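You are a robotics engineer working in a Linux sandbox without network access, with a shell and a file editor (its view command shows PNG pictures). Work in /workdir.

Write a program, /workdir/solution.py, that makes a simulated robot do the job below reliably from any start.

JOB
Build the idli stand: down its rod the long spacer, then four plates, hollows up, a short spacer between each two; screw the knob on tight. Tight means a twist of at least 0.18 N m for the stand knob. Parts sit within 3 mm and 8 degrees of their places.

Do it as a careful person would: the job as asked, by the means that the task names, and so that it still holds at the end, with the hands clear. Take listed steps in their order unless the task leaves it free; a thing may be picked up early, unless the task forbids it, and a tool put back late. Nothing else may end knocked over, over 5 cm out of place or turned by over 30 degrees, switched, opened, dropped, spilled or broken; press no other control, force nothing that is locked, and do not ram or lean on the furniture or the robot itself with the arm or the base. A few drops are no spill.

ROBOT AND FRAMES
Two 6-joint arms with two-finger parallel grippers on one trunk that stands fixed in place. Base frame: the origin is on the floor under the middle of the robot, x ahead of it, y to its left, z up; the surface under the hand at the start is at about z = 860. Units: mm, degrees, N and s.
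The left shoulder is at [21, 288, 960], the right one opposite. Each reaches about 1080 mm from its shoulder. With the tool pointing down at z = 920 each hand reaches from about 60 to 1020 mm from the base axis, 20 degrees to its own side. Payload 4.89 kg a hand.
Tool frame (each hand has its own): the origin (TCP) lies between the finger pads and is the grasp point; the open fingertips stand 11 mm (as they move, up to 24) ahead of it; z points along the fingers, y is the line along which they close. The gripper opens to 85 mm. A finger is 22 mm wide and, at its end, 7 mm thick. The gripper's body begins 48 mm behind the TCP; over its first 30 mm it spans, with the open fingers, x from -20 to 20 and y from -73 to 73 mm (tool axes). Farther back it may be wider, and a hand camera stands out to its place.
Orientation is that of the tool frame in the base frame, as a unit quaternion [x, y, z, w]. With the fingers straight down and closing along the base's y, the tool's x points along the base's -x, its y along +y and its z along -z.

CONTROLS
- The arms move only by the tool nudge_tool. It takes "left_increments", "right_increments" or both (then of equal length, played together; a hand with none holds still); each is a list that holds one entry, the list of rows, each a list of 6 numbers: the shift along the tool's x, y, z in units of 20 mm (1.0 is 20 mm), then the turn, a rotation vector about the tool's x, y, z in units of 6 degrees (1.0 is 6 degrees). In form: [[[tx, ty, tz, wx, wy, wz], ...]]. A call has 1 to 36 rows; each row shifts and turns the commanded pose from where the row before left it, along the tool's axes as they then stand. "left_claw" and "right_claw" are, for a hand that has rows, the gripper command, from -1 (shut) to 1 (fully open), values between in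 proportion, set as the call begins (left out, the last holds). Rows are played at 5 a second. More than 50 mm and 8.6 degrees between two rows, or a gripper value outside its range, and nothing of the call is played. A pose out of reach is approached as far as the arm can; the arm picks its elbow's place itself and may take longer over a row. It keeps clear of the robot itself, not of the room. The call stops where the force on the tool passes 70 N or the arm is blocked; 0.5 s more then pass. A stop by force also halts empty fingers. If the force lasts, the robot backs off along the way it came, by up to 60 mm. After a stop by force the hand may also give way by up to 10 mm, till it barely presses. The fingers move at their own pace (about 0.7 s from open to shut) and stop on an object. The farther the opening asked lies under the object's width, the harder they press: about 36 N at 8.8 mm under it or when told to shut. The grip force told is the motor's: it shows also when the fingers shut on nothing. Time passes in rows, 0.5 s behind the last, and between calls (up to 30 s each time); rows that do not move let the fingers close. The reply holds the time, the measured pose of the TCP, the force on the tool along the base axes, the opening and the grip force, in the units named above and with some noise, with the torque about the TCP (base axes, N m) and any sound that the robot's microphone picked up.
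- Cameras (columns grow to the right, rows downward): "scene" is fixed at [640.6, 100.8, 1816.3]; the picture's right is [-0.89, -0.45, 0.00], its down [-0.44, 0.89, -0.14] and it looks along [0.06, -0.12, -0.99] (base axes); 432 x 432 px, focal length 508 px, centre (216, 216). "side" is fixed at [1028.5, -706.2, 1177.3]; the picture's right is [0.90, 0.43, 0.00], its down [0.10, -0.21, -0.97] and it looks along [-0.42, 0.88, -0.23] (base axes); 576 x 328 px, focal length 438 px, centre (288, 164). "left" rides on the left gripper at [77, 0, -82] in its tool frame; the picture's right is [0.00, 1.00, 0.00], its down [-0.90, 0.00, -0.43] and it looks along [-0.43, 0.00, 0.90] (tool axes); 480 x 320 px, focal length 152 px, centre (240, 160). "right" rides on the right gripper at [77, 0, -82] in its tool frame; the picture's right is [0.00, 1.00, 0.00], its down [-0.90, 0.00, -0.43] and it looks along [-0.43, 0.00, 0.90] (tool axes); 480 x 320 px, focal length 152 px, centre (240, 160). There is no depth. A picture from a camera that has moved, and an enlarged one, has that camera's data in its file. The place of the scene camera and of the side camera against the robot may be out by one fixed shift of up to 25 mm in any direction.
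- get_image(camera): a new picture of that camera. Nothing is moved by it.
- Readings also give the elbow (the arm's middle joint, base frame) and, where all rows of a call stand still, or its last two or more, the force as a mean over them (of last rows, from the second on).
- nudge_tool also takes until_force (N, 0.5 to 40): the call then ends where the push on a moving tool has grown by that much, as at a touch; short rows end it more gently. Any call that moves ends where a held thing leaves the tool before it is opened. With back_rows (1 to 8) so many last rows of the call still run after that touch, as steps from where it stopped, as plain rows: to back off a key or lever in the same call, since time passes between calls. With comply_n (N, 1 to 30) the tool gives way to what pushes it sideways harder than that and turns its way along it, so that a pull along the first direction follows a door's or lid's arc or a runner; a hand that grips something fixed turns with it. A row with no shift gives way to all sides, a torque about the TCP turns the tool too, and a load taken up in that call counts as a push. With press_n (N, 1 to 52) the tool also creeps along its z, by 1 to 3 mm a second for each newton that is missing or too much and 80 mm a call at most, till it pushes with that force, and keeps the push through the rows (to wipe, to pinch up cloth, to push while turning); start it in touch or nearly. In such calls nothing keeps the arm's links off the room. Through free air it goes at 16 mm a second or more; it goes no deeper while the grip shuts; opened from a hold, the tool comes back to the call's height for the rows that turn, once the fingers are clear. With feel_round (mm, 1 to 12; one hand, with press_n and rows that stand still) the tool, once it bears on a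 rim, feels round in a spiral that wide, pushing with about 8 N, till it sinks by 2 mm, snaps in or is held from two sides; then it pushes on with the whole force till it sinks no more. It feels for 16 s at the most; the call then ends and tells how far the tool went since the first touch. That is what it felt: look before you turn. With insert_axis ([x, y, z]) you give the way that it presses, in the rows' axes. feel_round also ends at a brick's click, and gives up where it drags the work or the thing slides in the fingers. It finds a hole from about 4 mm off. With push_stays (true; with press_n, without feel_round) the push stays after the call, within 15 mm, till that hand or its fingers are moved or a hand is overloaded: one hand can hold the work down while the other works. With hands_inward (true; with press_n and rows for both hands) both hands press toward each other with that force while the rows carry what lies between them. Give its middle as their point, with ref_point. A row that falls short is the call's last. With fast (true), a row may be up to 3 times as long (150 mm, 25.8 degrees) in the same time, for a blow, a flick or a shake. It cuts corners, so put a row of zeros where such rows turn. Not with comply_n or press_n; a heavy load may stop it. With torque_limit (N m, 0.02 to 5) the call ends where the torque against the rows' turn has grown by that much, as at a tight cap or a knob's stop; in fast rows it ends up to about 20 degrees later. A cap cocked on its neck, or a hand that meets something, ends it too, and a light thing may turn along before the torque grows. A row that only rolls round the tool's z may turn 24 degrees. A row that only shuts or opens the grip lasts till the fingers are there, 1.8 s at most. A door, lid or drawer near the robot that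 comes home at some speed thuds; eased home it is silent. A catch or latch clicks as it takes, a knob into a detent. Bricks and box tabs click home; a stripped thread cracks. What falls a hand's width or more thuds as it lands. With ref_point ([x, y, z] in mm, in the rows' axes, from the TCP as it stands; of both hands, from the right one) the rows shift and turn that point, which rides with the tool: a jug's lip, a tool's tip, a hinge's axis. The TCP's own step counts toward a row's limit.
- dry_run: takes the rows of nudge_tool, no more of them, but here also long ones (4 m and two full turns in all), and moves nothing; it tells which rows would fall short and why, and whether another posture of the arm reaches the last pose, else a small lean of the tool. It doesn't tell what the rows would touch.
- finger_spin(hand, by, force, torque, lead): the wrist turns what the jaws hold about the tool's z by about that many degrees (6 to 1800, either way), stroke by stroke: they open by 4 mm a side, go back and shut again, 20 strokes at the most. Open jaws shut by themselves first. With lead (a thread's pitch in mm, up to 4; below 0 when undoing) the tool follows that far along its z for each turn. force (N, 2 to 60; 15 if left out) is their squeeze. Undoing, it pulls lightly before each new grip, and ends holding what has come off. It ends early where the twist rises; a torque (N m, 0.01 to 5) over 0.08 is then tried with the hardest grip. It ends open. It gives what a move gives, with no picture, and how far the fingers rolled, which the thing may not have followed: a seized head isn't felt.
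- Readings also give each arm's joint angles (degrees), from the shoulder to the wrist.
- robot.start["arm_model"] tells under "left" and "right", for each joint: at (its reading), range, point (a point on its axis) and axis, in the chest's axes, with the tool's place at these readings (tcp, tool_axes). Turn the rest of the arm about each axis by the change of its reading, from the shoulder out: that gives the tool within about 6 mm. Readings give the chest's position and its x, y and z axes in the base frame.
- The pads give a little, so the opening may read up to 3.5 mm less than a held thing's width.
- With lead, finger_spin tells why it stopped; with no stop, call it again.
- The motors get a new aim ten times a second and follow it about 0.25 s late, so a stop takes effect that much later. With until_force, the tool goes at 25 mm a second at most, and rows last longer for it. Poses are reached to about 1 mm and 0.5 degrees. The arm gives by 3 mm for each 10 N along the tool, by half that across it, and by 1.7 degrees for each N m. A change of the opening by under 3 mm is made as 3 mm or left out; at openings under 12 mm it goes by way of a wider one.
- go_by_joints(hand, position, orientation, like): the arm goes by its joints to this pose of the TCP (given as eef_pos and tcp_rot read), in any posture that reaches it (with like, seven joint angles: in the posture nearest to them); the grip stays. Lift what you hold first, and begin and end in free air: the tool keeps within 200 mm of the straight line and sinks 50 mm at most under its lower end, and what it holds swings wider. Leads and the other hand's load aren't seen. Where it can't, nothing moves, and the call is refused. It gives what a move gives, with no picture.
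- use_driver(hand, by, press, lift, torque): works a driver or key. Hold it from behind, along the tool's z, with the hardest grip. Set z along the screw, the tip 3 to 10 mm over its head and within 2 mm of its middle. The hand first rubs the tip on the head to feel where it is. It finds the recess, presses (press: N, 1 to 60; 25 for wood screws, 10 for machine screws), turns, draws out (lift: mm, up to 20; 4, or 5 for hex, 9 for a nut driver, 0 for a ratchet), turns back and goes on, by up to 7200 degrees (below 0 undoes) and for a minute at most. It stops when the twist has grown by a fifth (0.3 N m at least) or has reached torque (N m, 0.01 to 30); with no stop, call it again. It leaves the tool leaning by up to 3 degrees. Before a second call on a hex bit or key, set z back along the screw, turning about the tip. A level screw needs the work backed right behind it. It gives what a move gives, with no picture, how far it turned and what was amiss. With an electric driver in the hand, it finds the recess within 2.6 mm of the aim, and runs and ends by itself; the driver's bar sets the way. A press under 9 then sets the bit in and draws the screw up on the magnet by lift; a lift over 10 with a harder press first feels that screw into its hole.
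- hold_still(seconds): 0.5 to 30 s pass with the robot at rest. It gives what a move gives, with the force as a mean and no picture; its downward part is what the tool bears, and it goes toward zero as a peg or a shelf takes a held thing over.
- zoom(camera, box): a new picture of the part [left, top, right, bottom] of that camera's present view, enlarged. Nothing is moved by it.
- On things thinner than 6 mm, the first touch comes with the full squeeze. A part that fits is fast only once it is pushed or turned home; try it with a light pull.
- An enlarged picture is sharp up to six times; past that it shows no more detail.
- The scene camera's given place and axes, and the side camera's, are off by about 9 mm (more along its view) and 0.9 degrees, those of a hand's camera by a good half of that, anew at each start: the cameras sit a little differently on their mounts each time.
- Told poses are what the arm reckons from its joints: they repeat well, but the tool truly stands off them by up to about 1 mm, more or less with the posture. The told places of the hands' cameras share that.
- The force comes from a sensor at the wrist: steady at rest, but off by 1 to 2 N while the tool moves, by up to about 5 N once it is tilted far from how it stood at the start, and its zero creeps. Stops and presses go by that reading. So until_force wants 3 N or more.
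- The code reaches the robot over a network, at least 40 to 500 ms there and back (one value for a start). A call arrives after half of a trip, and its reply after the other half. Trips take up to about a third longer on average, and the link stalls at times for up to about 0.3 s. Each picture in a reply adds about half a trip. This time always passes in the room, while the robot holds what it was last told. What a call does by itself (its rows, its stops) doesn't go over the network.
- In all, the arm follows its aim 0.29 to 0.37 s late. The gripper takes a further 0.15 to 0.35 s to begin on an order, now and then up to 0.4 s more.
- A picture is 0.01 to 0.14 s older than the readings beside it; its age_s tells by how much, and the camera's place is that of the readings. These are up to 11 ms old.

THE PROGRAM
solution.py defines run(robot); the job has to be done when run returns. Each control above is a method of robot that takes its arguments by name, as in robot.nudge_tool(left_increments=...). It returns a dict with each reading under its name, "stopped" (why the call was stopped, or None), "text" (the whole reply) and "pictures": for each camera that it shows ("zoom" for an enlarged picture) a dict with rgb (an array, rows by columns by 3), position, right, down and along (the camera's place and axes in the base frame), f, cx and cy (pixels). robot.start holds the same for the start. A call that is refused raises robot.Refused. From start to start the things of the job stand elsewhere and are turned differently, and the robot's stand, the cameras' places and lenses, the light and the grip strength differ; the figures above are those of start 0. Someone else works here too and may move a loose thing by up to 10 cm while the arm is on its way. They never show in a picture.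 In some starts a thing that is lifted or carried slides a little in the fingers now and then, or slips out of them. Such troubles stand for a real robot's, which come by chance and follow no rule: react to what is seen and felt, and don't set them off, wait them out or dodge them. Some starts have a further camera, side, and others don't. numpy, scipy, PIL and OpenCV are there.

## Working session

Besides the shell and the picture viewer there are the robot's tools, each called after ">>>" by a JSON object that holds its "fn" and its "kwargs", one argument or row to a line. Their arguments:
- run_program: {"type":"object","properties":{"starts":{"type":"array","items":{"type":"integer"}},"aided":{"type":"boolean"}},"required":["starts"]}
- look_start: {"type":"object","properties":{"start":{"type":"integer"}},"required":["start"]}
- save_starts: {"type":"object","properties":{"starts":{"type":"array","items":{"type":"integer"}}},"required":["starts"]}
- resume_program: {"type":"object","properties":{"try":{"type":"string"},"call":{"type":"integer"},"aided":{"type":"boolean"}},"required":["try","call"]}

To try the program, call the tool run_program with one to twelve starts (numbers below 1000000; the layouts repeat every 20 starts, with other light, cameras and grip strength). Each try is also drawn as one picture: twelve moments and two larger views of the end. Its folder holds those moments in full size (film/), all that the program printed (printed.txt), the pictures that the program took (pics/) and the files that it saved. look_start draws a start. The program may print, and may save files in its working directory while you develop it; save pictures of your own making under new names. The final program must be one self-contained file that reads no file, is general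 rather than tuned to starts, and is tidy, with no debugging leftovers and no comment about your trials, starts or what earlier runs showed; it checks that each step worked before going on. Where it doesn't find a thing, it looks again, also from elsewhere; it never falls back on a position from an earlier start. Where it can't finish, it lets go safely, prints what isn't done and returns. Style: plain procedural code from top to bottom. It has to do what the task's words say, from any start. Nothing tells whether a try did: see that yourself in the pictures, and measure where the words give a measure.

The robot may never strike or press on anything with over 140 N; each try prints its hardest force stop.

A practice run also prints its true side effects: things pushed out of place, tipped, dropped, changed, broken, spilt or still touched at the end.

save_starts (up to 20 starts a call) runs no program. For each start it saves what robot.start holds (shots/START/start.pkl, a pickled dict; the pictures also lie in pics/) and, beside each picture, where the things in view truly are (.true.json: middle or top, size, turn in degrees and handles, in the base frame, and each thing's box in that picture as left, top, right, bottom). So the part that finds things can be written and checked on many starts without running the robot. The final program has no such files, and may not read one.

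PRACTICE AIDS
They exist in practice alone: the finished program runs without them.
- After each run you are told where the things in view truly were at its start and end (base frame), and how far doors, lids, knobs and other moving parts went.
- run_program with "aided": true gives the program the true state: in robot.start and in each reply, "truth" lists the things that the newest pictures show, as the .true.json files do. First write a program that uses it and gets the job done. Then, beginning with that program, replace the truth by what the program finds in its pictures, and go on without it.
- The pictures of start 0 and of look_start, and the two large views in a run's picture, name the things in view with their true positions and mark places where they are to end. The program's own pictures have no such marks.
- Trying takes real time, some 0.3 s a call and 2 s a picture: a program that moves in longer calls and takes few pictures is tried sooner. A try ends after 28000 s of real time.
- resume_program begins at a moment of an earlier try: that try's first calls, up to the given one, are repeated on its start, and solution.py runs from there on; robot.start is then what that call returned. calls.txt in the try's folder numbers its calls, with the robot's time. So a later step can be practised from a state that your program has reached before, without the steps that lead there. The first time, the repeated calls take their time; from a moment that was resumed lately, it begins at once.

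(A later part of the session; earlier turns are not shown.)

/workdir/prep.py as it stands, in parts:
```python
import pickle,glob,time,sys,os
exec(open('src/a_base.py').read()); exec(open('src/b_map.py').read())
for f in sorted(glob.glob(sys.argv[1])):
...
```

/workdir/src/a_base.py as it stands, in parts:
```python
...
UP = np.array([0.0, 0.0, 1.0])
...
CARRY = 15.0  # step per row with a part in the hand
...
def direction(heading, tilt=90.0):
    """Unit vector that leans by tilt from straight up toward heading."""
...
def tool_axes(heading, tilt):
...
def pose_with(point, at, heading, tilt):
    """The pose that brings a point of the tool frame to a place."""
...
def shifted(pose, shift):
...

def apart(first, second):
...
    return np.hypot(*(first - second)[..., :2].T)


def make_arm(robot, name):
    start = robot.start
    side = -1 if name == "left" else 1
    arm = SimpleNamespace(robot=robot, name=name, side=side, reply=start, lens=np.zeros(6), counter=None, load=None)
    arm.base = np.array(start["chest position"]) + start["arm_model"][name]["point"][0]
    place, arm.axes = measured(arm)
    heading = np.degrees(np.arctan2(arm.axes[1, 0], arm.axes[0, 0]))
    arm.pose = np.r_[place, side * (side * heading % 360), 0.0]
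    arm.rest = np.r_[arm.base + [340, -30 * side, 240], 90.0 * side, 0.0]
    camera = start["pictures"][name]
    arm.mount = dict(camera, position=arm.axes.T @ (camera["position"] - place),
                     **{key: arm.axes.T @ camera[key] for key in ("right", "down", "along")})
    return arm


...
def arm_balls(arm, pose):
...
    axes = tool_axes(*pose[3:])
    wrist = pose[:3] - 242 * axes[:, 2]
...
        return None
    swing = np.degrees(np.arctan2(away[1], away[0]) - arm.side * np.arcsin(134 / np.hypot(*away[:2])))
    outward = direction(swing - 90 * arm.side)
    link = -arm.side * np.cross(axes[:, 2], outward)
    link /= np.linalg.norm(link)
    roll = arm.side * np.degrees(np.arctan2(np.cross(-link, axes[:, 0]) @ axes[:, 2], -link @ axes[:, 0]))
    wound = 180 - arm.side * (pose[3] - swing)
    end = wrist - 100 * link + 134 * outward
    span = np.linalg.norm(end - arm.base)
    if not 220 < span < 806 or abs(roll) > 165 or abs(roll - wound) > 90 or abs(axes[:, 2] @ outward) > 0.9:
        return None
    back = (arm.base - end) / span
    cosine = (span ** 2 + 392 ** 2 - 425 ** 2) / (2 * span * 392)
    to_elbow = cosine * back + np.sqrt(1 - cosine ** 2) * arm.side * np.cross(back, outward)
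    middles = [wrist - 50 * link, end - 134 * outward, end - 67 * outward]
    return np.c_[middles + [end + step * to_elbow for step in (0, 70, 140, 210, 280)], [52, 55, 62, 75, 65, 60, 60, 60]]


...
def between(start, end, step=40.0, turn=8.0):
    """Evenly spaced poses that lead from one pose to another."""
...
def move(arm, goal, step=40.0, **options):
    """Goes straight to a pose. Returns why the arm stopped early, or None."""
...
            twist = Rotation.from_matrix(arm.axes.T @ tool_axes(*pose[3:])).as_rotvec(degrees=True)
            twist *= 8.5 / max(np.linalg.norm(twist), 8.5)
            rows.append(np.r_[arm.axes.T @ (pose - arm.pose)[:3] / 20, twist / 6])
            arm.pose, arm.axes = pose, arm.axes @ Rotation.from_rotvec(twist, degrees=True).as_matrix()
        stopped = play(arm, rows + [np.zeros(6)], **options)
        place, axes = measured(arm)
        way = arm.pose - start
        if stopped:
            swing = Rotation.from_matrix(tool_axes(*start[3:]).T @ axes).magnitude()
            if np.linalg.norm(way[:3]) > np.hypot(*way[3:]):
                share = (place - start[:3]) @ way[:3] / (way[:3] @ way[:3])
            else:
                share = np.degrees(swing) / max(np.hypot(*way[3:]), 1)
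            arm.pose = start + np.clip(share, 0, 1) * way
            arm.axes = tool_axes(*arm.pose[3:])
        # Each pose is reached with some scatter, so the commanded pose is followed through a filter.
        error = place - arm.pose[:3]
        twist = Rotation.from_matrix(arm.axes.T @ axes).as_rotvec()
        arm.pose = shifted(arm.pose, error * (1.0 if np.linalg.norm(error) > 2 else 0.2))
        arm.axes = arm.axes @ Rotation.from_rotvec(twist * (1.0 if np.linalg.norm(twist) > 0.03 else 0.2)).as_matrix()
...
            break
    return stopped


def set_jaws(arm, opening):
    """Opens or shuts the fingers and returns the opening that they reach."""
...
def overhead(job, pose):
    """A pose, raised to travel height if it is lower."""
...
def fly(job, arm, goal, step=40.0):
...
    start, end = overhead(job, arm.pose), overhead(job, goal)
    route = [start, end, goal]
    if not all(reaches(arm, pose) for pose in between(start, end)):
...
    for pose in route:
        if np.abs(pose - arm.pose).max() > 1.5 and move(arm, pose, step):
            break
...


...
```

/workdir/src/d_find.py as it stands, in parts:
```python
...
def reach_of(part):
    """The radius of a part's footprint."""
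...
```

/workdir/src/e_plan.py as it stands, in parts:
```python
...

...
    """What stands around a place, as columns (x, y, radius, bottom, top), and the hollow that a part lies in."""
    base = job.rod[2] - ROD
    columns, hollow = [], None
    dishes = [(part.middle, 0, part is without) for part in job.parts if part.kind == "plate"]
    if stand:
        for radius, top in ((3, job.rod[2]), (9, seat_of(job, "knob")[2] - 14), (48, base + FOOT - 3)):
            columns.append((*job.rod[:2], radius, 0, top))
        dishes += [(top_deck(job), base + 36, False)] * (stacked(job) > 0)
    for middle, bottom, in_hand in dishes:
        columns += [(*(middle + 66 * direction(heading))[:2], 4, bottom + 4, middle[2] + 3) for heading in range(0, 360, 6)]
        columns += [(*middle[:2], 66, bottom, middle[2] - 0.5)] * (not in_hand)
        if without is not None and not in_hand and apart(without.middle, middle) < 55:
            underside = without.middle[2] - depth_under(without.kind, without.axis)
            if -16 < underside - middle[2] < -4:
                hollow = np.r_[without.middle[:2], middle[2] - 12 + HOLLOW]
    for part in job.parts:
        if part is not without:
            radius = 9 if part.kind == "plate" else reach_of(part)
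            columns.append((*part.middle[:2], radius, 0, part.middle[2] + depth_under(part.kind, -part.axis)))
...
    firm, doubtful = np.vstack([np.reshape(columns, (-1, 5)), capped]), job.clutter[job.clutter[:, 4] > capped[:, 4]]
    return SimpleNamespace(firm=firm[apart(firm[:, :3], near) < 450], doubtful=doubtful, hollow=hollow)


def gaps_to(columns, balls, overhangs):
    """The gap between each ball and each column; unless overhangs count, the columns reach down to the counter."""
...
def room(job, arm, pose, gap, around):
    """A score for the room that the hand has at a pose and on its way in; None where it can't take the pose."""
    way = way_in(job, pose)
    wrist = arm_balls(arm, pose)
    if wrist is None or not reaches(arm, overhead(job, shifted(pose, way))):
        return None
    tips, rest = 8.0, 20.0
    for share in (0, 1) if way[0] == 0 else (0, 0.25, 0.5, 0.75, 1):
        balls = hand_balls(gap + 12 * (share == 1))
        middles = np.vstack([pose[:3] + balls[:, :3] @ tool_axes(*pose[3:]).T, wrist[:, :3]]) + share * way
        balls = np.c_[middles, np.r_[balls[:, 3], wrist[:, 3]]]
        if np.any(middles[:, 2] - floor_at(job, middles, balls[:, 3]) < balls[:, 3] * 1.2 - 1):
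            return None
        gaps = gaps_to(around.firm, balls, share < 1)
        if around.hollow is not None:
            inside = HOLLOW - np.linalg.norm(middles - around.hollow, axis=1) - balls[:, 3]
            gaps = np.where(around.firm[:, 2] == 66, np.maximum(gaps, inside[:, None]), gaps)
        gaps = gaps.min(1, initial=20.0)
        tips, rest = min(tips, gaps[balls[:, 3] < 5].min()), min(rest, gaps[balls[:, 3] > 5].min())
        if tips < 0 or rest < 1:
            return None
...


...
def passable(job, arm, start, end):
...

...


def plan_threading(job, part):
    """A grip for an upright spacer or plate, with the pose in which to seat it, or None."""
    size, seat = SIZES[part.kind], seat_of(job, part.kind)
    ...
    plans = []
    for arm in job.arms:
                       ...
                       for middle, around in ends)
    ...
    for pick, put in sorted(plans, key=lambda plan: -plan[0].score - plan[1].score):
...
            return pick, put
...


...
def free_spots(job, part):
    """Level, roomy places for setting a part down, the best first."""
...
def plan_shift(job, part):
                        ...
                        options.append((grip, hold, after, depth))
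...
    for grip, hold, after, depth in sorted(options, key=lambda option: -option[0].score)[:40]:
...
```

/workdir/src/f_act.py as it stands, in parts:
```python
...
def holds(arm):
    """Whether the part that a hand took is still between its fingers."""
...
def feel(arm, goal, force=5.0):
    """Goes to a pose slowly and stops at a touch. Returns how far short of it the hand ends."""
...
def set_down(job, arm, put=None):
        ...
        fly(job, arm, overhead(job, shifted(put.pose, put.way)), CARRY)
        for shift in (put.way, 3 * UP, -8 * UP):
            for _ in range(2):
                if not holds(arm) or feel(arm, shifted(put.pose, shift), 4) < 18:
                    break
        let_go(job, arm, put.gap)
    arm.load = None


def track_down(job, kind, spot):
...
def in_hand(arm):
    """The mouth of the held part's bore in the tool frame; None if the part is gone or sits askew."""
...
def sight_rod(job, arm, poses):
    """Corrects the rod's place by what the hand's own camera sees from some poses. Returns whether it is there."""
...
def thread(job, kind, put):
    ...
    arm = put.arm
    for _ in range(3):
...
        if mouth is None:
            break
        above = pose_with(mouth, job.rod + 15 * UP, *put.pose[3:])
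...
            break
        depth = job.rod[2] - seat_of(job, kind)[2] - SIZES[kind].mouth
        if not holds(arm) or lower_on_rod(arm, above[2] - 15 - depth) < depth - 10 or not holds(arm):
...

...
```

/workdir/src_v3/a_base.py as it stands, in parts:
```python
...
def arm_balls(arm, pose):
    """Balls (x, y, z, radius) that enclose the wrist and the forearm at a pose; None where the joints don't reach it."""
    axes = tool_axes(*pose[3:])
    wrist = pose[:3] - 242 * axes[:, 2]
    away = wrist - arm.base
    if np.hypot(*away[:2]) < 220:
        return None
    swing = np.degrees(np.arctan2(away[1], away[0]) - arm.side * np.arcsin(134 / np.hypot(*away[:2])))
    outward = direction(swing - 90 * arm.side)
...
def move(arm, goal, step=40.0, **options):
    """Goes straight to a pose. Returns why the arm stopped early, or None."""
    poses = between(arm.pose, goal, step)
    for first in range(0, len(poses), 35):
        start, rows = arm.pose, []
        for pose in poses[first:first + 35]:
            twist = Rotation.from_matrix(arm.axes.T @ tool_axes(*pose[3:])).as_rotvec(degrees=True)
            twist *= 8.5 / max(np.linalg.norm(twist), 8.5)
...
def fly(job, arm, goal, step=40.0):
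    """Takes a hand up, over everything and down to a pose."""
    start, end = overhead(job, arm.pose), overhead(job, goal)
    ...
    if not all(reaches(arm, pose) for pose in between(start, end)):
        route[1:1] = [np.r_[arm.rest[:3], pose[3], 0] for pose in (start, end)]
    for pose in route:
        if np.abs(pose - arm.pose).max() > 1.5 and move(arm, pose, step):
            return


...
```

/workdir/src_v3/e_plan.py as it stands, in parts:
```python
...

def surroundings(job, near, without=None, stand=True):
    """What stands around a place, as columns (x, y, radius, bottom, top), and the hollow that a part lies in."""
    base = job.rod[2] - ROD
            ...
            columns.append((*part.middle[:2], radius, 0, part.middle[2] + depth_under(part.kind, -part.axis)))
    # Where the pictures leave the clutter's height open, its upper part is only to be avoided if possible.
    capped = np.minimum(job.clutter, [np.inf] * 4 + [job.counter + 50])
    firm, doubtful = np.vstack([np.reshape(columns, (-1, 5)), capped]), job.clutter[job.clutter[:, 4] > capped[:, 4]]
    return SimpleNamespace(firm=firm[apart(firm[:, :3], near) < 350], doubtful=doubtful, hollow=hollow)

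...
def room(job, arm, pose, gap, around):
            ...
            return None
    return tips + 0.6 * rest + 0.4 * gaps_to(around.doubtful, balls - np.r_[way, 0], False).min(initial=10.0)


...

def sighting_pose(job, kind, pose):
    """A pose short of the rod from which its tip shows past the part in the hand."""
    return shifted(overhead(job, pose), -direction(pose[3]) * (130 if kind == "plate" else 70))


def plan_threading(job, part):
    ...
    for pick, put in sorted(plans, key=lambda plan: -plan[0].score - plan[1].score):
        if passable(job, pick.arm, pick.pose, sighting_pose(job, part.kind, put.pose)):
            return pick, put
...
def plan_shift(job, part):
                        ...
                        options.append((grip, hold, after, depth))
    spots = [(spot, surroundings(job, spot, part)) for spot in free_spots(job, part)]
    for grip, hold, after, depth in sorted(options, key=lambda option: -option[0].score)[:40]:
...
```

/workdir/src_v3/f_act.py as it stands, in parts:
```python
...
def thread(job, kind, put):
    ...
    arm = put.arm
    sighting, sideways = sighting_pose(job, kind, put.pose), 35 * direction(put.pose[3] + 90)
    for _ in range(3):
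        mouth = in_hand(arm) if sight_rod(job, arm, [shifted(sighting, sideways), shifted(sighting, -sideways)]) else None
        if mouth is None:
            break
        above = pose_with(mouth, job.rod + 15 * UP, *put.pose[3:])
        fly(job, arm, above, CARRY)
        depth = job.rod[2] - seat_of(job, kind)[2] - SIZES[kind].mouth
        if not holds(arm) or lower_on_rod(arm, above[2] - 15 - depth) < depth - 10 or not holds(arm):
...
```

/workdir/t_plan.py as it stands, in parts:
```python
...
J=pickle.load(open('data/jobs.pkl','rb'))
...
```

```bash
cd /workdir && cp -r src src_v3 && python3 - <<'E'
def sub(f, old, new):
    s=open(f).read(); assert s.count(old)==1,(f,old,s.count(old)); open(f,'w').write(s.replace(old,new))
A,E_,F='src/a_base.py','src/e_plan.py','src/f_act.py'
sub(A,'''    """Balls (x, y, z, radius) that enclose the wrist and the forearm at a pose; None where the joints don't reach it."""
    axes = tool_axes(*pose[3:])
    wrist = pose[:3] - 242 * axes[:, 2]
    away = wrist - arm.base
    if np.hypot(*away[:2]) < 220:
        return None
''','''    """Balls (x, y, z, radius) that enclose the wrist and the forearm at a pose.
    None where the joints don't reach the pose, or where the other hand is parked."""
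    axes = tool_axes(*pose[3:])
    wrist = pose[:3] - 242 * axes[:, 2]
    away, parked = wrist - arm.base, arm.rest[:3] * [1, -1, 1]
    if np.hypot(*away[:2]) < 220 or min(apart(wrist, parked), apart(pose[:3], parked)) < 260:
        return None
''')
sub('src/d_find.py','''def apart(first, second):
    return np.hypot(*(first - second)[..., :2].T)


''','')
sub(A,'''def make_arm(robot, name):''','''def apart(first, second):
    """The distance between places, as seen from above."""
    return np.hypot(*(first - second)[..., :2].T)


def make_arm(robot, name):''')
sub(A,'''    poses = between(arm.pose, goal, step)
    for first in range(0, len(poses), 35):
        start, rows = arm.pose, []
        for pose in poses[first:first + 35]:
''','''    for _ in range(6):
        start, poses, rows = arm.pose, between(arm.pose, goal, step), []
        for pose in poses[:35]:
''')
sub(A,'''        if stopped:
            return stopped
    return None


def set_jaws''','''        if stopped or len(poses) <= 35:
            break
    return stopped


def set_jaws''')
sub(A,'''    """Takes a hand up, over everything and down to a pose."""''','''    """Takes a hand up, over everything and down to a pose. Returns whether it got there."""''')
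sub(A,'''        route[1:1] = [np.r_[arm.rest[:3], pose[3], 0] for pose in (start, end)]
    for pose in route:
        if np.abs(pose - arm.pose).max() > 1.5 and move(arm, pose, step):
            return
''','''        route[1:1] = [np.r_[arm.rest[:3], arm.side * np.clip(arm.side * pose[3], 0, 310), 0] for pose in (start, end)]
    for pose in route:
        if np.abs(pose - arm.pose).max() > 1.5 and move(arm, pose, step):
            break
    return np.linalg.norm((goal - arm.pose)[:3]) < 4
''')
sub(E_,'''    return tips + 0.6 * rest + 0.4 * gaps_to(around.doubtful, balls - np.r_[way, 0], False).min(initial=10.0)
''','''    clear = gaps_to(around.doubtful, balls - np.r_[way, 0], False).min(initial=10.0)
    return tips + 0.6 * rest + 0.4 * clear - 25 * (clear < 0)
''')
sub(E_,'''def surroundings(job, near, without=None, stand=True):
    """What stands around a place, as columns (x, y, radius, bottom, top), and the hollow that a part lies in."""''',
'''def surroundings(job, near, without=None, stand=True, sure=False):
    """What stands around a place, as columns (x, y, radius, bottom, top), and the hollow that a part lies in."""''')
sub(E_,'''    # Where the pictures leave the clutter's height open, its upper part is only to be avoided if possible.
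    capped = np.minimum(job.clutter, [np.inf] * 4 + [job.counter + 50])
''','''    # The pictures overrate the clutter's height, so unless one can be sure, its upper part is only avoided if possible.
    capped = job.clutter if sure else np.minimum(job.clutter, [np.inf] * 4 + [job.counter + 50])
''')
sub(E_,'''firm=firm[apart(firm[:, :3], near) < 350]''','''firm=firm[apart(firm[:, :3], near) < 450]''')
sub(E_,'''    spots = [(spot, surroundings(job, spot, part)) for spot in free_spots(job, part)]''','''    spots = [(spot, surroundings(job, spot, part, sure=True)) for spot in free_spots(job, part)]''')
sub(E_,'''def sighting_pose(job, kind, pose):
    """A pose short of the rod from which its tip shows past the part in the hand."""
    return shifted(overhead(job, pose), -direction(pose[3]) * (130 if kind == "plate" else 70))
''','''def sighting_poses(job, kind, pose):
    """Two poses short of the rod from which its tip shows past the part in the hand."""
    back = -direction(pose[3]) * (130 if kind == "plate" else 70)
    return [shifted(overhead(job, pose), back + aside * direction(pose[3] + 90)) for aside in (35, -35)]
''')
sub(E_,'''        if passable(job, pick.arm, pick.pose, sighting_pose(job, part.kind, put.pose)):''','''        if all(passable(job, pick.arm, pick.pose, pose) for pose in sighting_poses(job, part.kind, put.pose)):''')
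sub(F,'''    sighting, sideways = sighting_pose(job, kind, put.pose), 35 * direction(put.pose[3] + 90)
    for _ in range(3):
        mouth = in_hand(arm) if sight_rod(job, arm, [shifted(sighting, sideways), shifted(sighting, -sideways)]) else None
        if mouth is None:
            break
        above = pose_with(mouth, job.rod + 15 * UP, *put.pose[3:])
        fly(job, arm, above, CARRY)
''','''    for _ in range(3):
        mouth = in_hand(arm) if sight_rod(job, arm, sighting_poses(job, kind, put.pose)) else None
        if mouth is None:
            break
        above = pose_with(mouth, job.rod + 15 * UP, *put.pose[3:])
        if not fly(job, arm, above, CARRY) and holds(arm):
            break
''')
E
sh build.sh; OMP_NUM_THREADS=1 python3 t_plan.py && OMP_NUM_THREADS=1 timeout 550 python3 t_shift.py 0 60 | grep -cE "OK"; grep -h "feel" runs/024_*/log.txt | awk '{for(i=1;i<=NF;i++) if($i=="=") print $(i+1)}' | awk '{b=($1<1)?"<1":($1<3)?"1-3":($1<8)?"3-8":($1<18)?"8-18":">18"; c[b]++} END{for(k in c) print k,c[k]}'
```

```text
1249 final.py
41 long :r60/13(36) plate:l-60/13(36) short:r40/13(35) plate:r60/13(36) short:r40/13(36) plate:l-30/13(-9) short:r30/13(29) plate:r90/13(-10) knob:NONE 2s
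43 long :r50/13(35) plate:r60/13(36) short:r70/13(34) plate:r60/13(36) short:r40/13(32) plate:l-90/13(31) short:l-60/13(36) plate:l-20/13(35) knob:NONE 2s
51 long :r40/13(34) plate:l-60/13(36) short:r70/13(34) plate:l-60/13(36) short:r40/13(32) plate:r90/13(-17) short:l-60/13(36) plate:l-20/13(3) knob:NONE 2s
40 long :r50/13(36) plate:r60/13(36) short:r70/13(33) plate:r60/13(36) short:r70/13(36) plate:r90/13(-9) short:l-60/13(36) plate:l-30/13(-4) knob:NONE 2s
44 long :r60/13(36) plate:r60/13(36) short:r80/13(36) plate:r60/13(36) short:r40/13(36) plate:l-90/13(36) short:r30/13(35) plate:r100/13(35) knob:l-60/13(36) 2s
58 long :r360/13(25) plate:l-60/13(36) short:r60/13(32) plate:l-70/13(35) short:r50/13(29) plate:r340/13(26) short:l-60/13(36) plate:l-20/13(35) knob:NONE 2s
52 long :r60/13(36) plate:r60/13(36) short:r80/13(36) plate:r60/13(36) short:r80/13(36) plate:r90/13(34) short:r60/13(36) plate:l-90/13(33) knob:r60/13(36) 2s
54 long :r360/13(24) plate:l-60/13(36) short:r60/13(32) plate:l-60/13(36) short:r40/13(31) plate:l-90/13(31) short:l-60/13(36) plate:l-20/13(2) knob:l-60/13(36) 2s
56
8-18 21
1-3 20
3-8 59
<1 340
>18 11
```

```bash
cd /workdir && python3 - <<'E'
def sub(f, old, new):
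    s=open(f).read(); assert s.count(old)==1,(f,old,s.count(old)); open(f,'w').write(s.replace(old,new))
sub('src/e_plan.py','''        if all(passable(job, pick.arm, pick.pose, pose) for pose in sighting_poses(job, part.kind, put.pose)):''','''        if passable(job, pick.arm, pick.pose, np.mean(sighting_poses(job, part.kind, put.pose), 0)):''')
E
sh build.sh; OMP_NUM_THREADS=1 python3 t_plan.py; cat mkjobs.py; cat > t_cm.py <<'E'
from t_plan import *
ims=[]
for s in J:
    job=J[s]; im=np.zeros((430,540,3),np.uint8)+40
    P=lambda x,y:(int(270-(y-job.middle[1])/2),int(430-(x-job.middle[0]+560)/2))
    for x,y,r,b,t in job.clutter:
        c=cv2.applyColorMap(np.uint8([[min(255,(t-job.counter)*255/220)]]),cv2.COLORMAP_JET)[0,0].tolist()
        u,v=P(x,y); cv2.rectangle(im,(u-3,v-3),(u+3,v+3),c,-1)
    for p in job.parts: cv2.circle(im,P(*p.middle[:2]),int(reach_of(p)/2),(255,255,255),1)
    cv2.circle(im,P(*job.rod[:2]),24,(0,255,255),1); cv2.putText(im,str(s),(5,420),0,1,(255,255,255))
    ims.append(im[:330])
cv2.imwrite('v/cm.png',np.vstack([np.hstack(ims[i:i+3]+[ims[0]*0]*(3-len(ims[i:i+3]))) for i in (0,3,6)]))
E
python3 t_cm.py
```

```text
1249 final.py
41 long :r60/13(36) plate:l-60/13(36) short:r40/13(35) plate:r60/13(36) short:r40/13(36) plate:l-30/13(-9) short:r30/13(29) plate:r90/13(-10) knob:NONE 2s
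43 long :r50/13(35) plate:r60/13(36) short:r70/13(34) plate:r60/13(36) short:r40/13(32) plate:l-90/13(31) short:l-60/13(36) plate:l-20/13(35) knob:NONE 2s
51 long :r40/13(34) plate:l-60/13(36) short:r70/13(34) plate:l-60/13(36) short:r40/13(32) plate:r90/13(-17) short:l-60/13(36) plate:l-20/13(3) knob:NONE 2s
40 long :r50/13(36) plate:r60/13(36) short:r70/13(33) plate:r60/13(36) short:r70/13(36) plate:r90/13(-9) short:l-60/13(36) plate:l-30/13(-4) knob:NONE 2s
44 long :r60/13(36) plate:r60/13(36) short:r80/13(36) plate:r60/13(36) short:r40/13(36) plate:l-90/13(36) short:r30/13(35) plate:r100/13(35) knob:l-60/13(36) 2s
58 long :r360/13(25) plate:l-60/13(36) short:r60/13(32) plate:l-70/13(35) short:r50/13(29) plate:r340/13(26) short:l-60/13(36) plate:l-20/13(35) knob:NONE 2s
52 long :r60/13(36) plate:r60/13(36) short:r80/13(36) plate:r60/13(36) short:r80/13(36) plate:r90/13(34) short:r60/13(36) plate:l-90/13(33) knob:r60/13(36) 2s
54 long :r360/13(24) plate:l-60/13(36) short:r60/13(32) plate:l-60/13(36) short:r40/13(31) plate:l-90/13(31) short:l-60/13(36) plate:l-20/13(2) knob:l-60/13(36) 2s
from t_clut import *
class R: pass
J={}
for s in (41,43,51,40,44,58,52,54):
    job,pics=prep(f'runs/015_start{s}')
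    r=R(); r.start=pickle.load(open(f'shots/{s%20}/start.pkl','rb'))
    job.arms=[make_arm(r,'left'),make_arm(r,'right')]
    for a in job.arms: a.robot=None; a.reply=None; a.mount.pop('rgb')
    job.middle=job.board.middle*0+job.middle
    J[s]=job
pickle.dump(J,open('data/jobs.pkl','wb'))
```

View /workdir/v/cm.png

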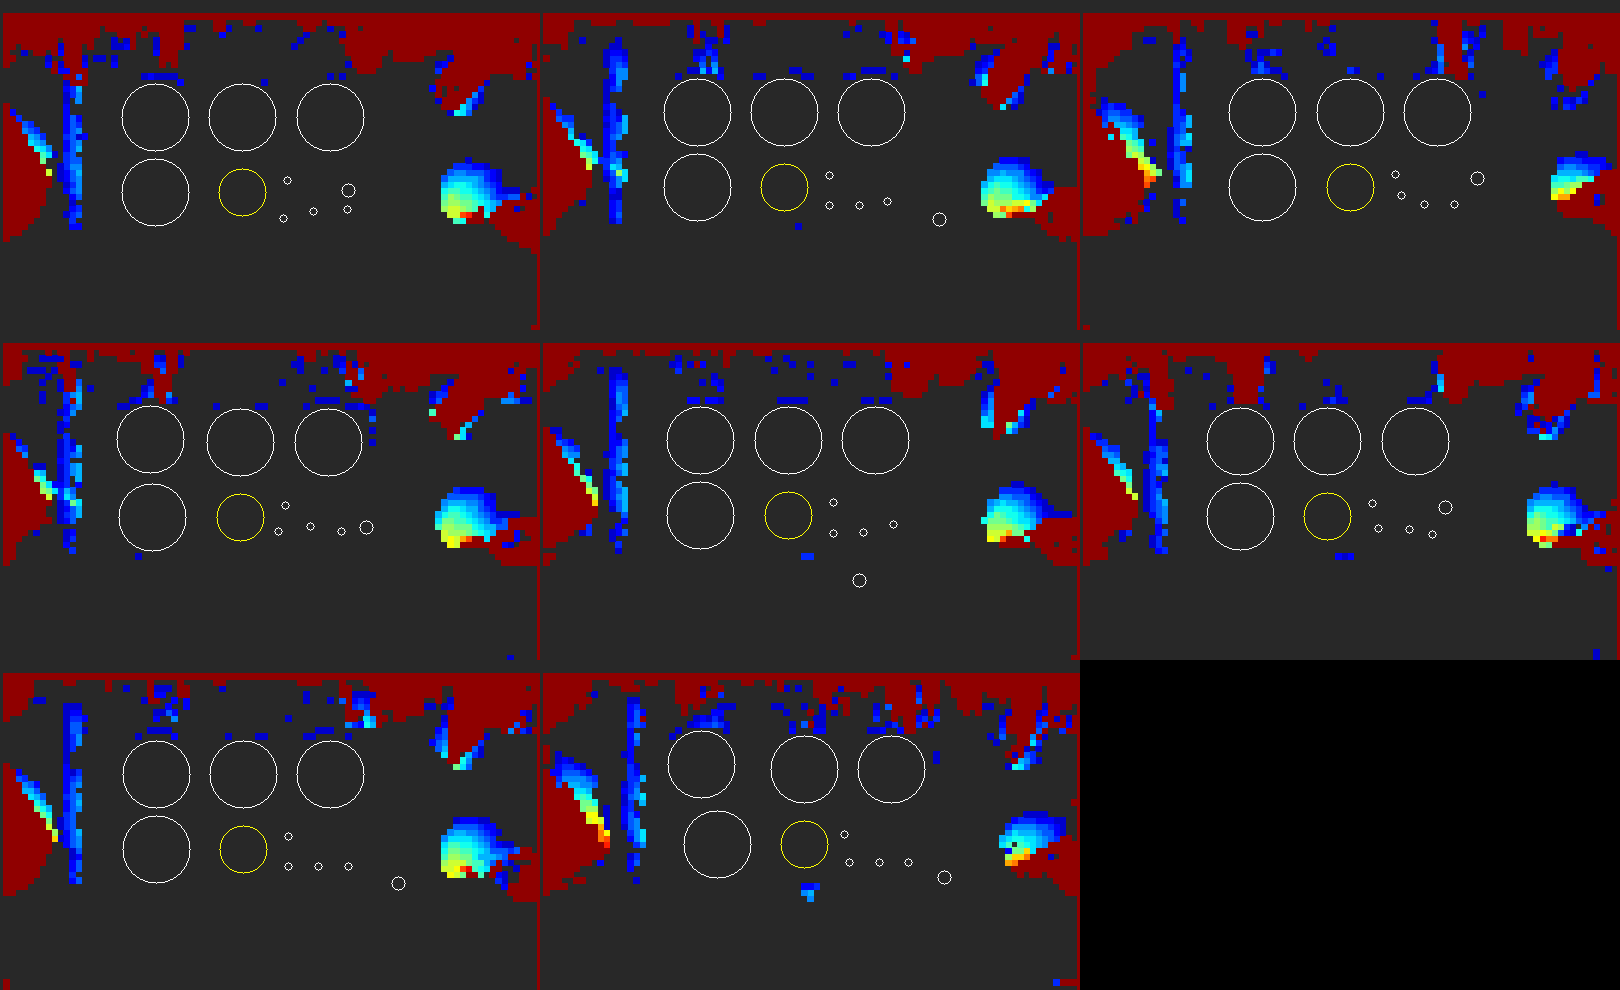

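View /workdir/runs/024_start117/film.png

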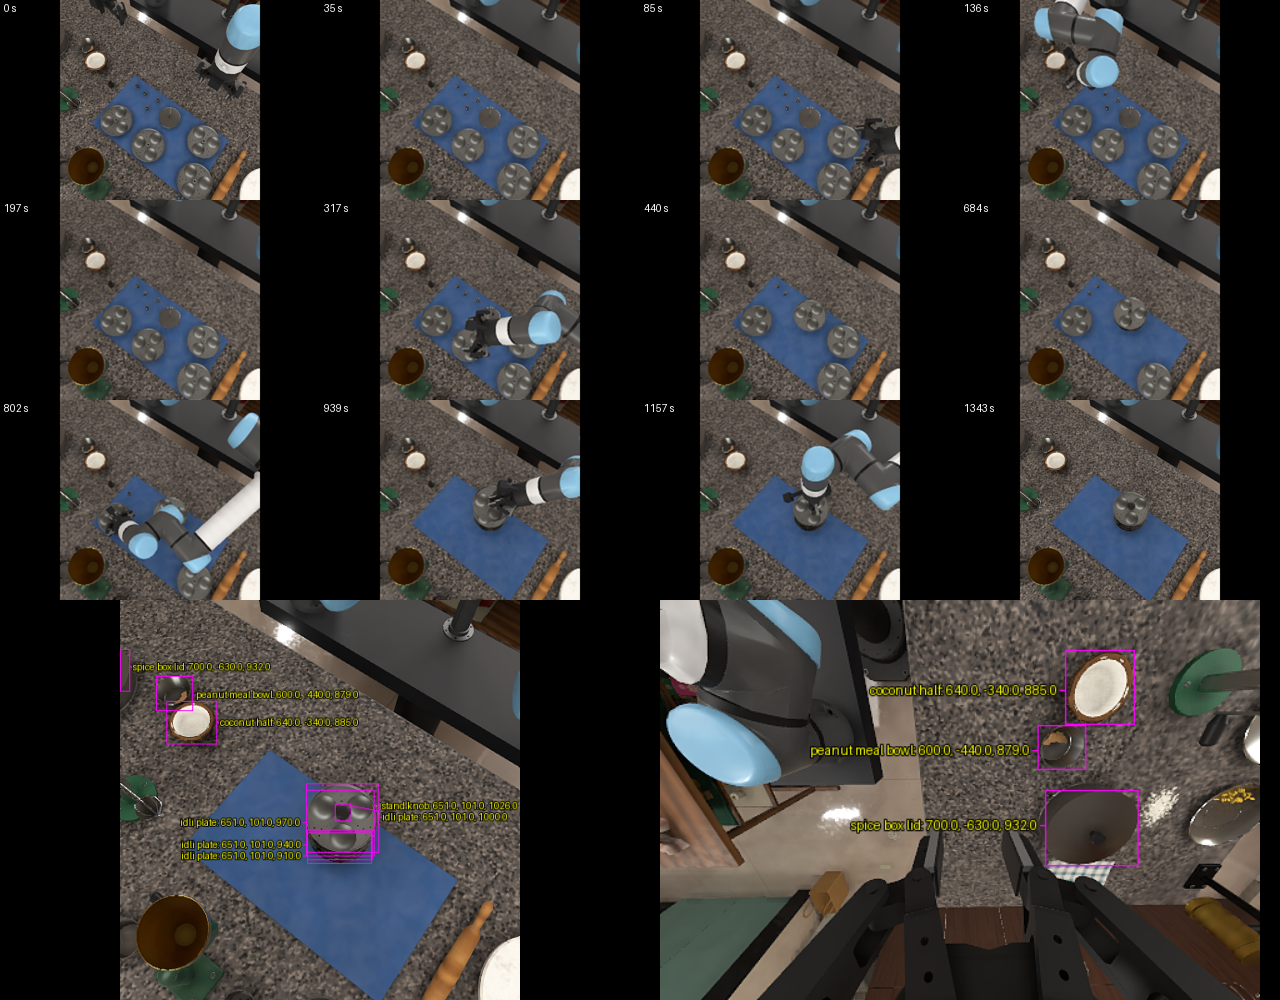

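```bash
cd /workdir && sed -i 's/apart(pose\[:3\], parked)) < 260/apart(pose[:3], parked)) < 210/' src/a_base.py && python3 - <<'E'
def sub(f, old, new):
    s=open(f).read(); assert s.count(old)==1,(f,old,s.count(old)); open(f,'w').write(s.replace(old,new))
sub('src/f_act.py','''        for shift in (put.way, 3 * UP, -8 * UP):
            for _ in range(2):
                if not holds(arm) or feel(arm, shifted(put.pose, shift), 4) < 18:
                    break
''','''        for shift in (put.way, 3 * UP, -8 * UP):
            for _ in range(2):
                short = feel(arm, shifted(put.pose, shift), 4) if holds(arm) else 0
                if short < 18:
                    break
            if short > 2 and shift is not put.way:
                break
''')
E
sh build.sh; OMP_NUM_THREADS=1 python3 t_plan.py;  OMP_NUM_THREADS=1 timeout 550 python3 t_shift.py 0 100 | grep -vE "OK[0-3]"; grep -h -A4 "> set_down  *[a-z]* <" runs/02[34]_*/log.txt | grep feel | sed 's/.*feel//; s/ at\[.*//' | paste - - - | cut -c1-200
```

```text
1252 final.py
41 long :r60/13(36) plate:l-60/13(36) short:r40/13(35) plate:r60/13(36) short:r40/13(36) plate:l-30/13(-9) short:r30/13(29) plate:r320/13(26) knob:NONE 2s
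43 long :r50/13(35) plate:r60/13(36) short:r70/13(34) plate:r60/13(36) short:r40/13(32) plate:l-90/13(31) short:l-60/13(36) plate:l-20/13(35) knob:NONE 2s
51 long :r40/13(34) plate:l-60/13(36) short:r70/13(34) plate:l-60/13(36) short:r40/13(32) plate:r320/13(26) short:l-60/13(36) plate:l-20/13(3) knob:NONE 2s
40 long :r50/13(36) plate:r60/13(36) short:r70/13(33) plate:r60/13(36) short:r70/13(36) plate:r320/13(26) short:l-60/13(36) plate:l-30/13(-4) knob:NONE 2s
44 long :r60/13(36) plate:r60/13(36) short:r80/13(36) plate:r60/13(36) short:r40/13(36) plate:l-90/13(36) short:r30/13(35) plate:r100/13(35) knob:l-60/13(36) 2s
58 long :r360/13(25) plate:l-60/13(36) short:r60/13(32) plate:l-70/13(35) short:r50/13(29) plate:r340/13(26) short:l-60/13(36) plate:l-20/13(35) knob:NONE 2s
52 long :r60/13(36) plate:r60/13(36) short:r80/13(36) plate:r60/13(36) short:r80/13(36) plate:r90/13(34) short:r60/13(36) plate:l-90/13(33) knob:r60/13(36) 2s
54 long :r360/13(24) plate:l-60/13(36) short:r60/13(32) plate:l-60/13(36) short:r40/13(31) plate:l-90/13(31) short:l-60/13(36) plate:l-20/13(2) knob:l-60/13(36) 2s
8 s41 st8 knob foot lean180 [818.  45. 882.] r68: FAIL
17 s43 st8 knob top lean180 [ 720.  132. 1003.] r38: [self l h-114 t0>0 w28 g13] [self r h65 t45>-45 w28 g13] [self r h74 t15>15 w28 g13] [self l h-105 t45>-45 w28 g13] OK4 5s
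19 s40 st6 short spacer foot lean0 [808.  21. 875.] r65: FAIL
24 s41 st4 short spacer foot lean90 [698.  86. 876.] r63: FAIL
58 s51 st6 short spacer foot lean90 [792.  59. 875.] r59: FAIL
60 s44 st2 short spacer foot lean0 [662.  11. 875.] r63: FAIL
83 s40 st8 knob foot lean67 [814.  69. 881.] r66: FAIL
 [482.7 -94.  933.  -60.   15. ] = 0.31	 [482.7 -94.  901.  -60.   15. ] = 0.17	 [482.7 -94.  890.  -60.   15. ] = 8.40
 [482.6 -93.8 933.4 -60.   15. ] = 0.10	 [485.  -82.5 921.6 -90.   59.6] = 0.13	 [485.  -82.5 889.6 -90.   59.6] = 0.25
 [485.  -82.5 878.6 -90.   59.6] = 5.80	 [485.1 -82.4 919.4 -90.   59.6] = 0.11	 [481.  -82.9 921.4 -75.   60. ] = 0.10
 [481.  -82.9 889.4 -75.   60. ] = 0.01	 [537.3 -49.9 934.  -60.  -15. ] = 0.31	 [537.3 -49.9 902.  -60.  -15. ] = 0.28
 [537.3 -49.9 891.  -60.  -15. ] = 4.48	 [537.4 -50.3 930.4 -60.  -15. ] = 0.24	 [590.7 -82.2 926.4 165.   43.6] = 0.28
 [590.7 -82.2 894.4 165.   43.6] = 0.29	 [590.7 -82.2 883.4 165.   43.6] = 1.85	 [590.7 -82.  920.2 165.   43.6] = 0.15
 [593.8 -83.  922.2 165.   60. ] = 0.33	 [593.8 -83.  890.2 165.   60. ] = 0.27	 [593.8 -83.  879.2 165.   60. ] = 2.58
 [593.8 -83.1 916.8 165.   60. ] = 0.14	 [586.8 -39.  930.3  60.  -15. ] = 0.21	 [586.8 -39.  898.3  60.  -15. ] = 0.19
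 [586.8 -39.  887.3  60.  -15. ] = 4.02	 [587.1 -38.9 926.3  60.  -15. ] = 0.08	 [574.  -55.4 921.8 -90.   60. ] = 0.36
 [574.  -55.4 889.8 -90.   60. ] = 0.32	 [574.  -55.4 878.8 -90.   60. ] = 4.61	 [574.1 -55.7 918.4 -90.   60. ] = 0.12
 [ 484.8 -266.   922.4  165.    58.4] = 0.30	 [ 484.8 -266.   890.4  165.    58.4] = 0.23	 [ 484.8 -266.   879.4  165.    58.4] = 4.59
 [ 484.6 -266.   919.   165.    58.4] = 0.12	 [ 474.  -277.1  921.9  105.    60. ] = 0.09	 [ 474.  -277.1  889.9  105.    60. ] = 0.17
 [ 474.  -277.1  878.9  105.    60. ] = 3.41	 [ 474.2 -277.   917.3  105.    60. ] = 0.07	 [ 691.7 -129.8  933.8  150.    43.8] = 0.23
 [ 691.7 -129.8  901.8  150.    43.8] = 0.22	 [ 691.7 -129.8  890.8  150.    43.8] = 2.38	 [ 692.  -129.8  928.1  150.    43.8] = 0.17
 [ 692.  -134.6  929.7  135.    60. ] = 0.31	 [ 692.  -134.6  897.7  135.    60. ] = 6.62	 [618.7 -10.  930.3 -60.   15. ] = 0.17
 [618.7 -10.  898.3 -60.   15. ] = 0.16	 [618.7 -10.  887.3 -60.   15. ] = 4.40	 [618.6  -9.9 926.7 -60.   15. ] = 0.16
```

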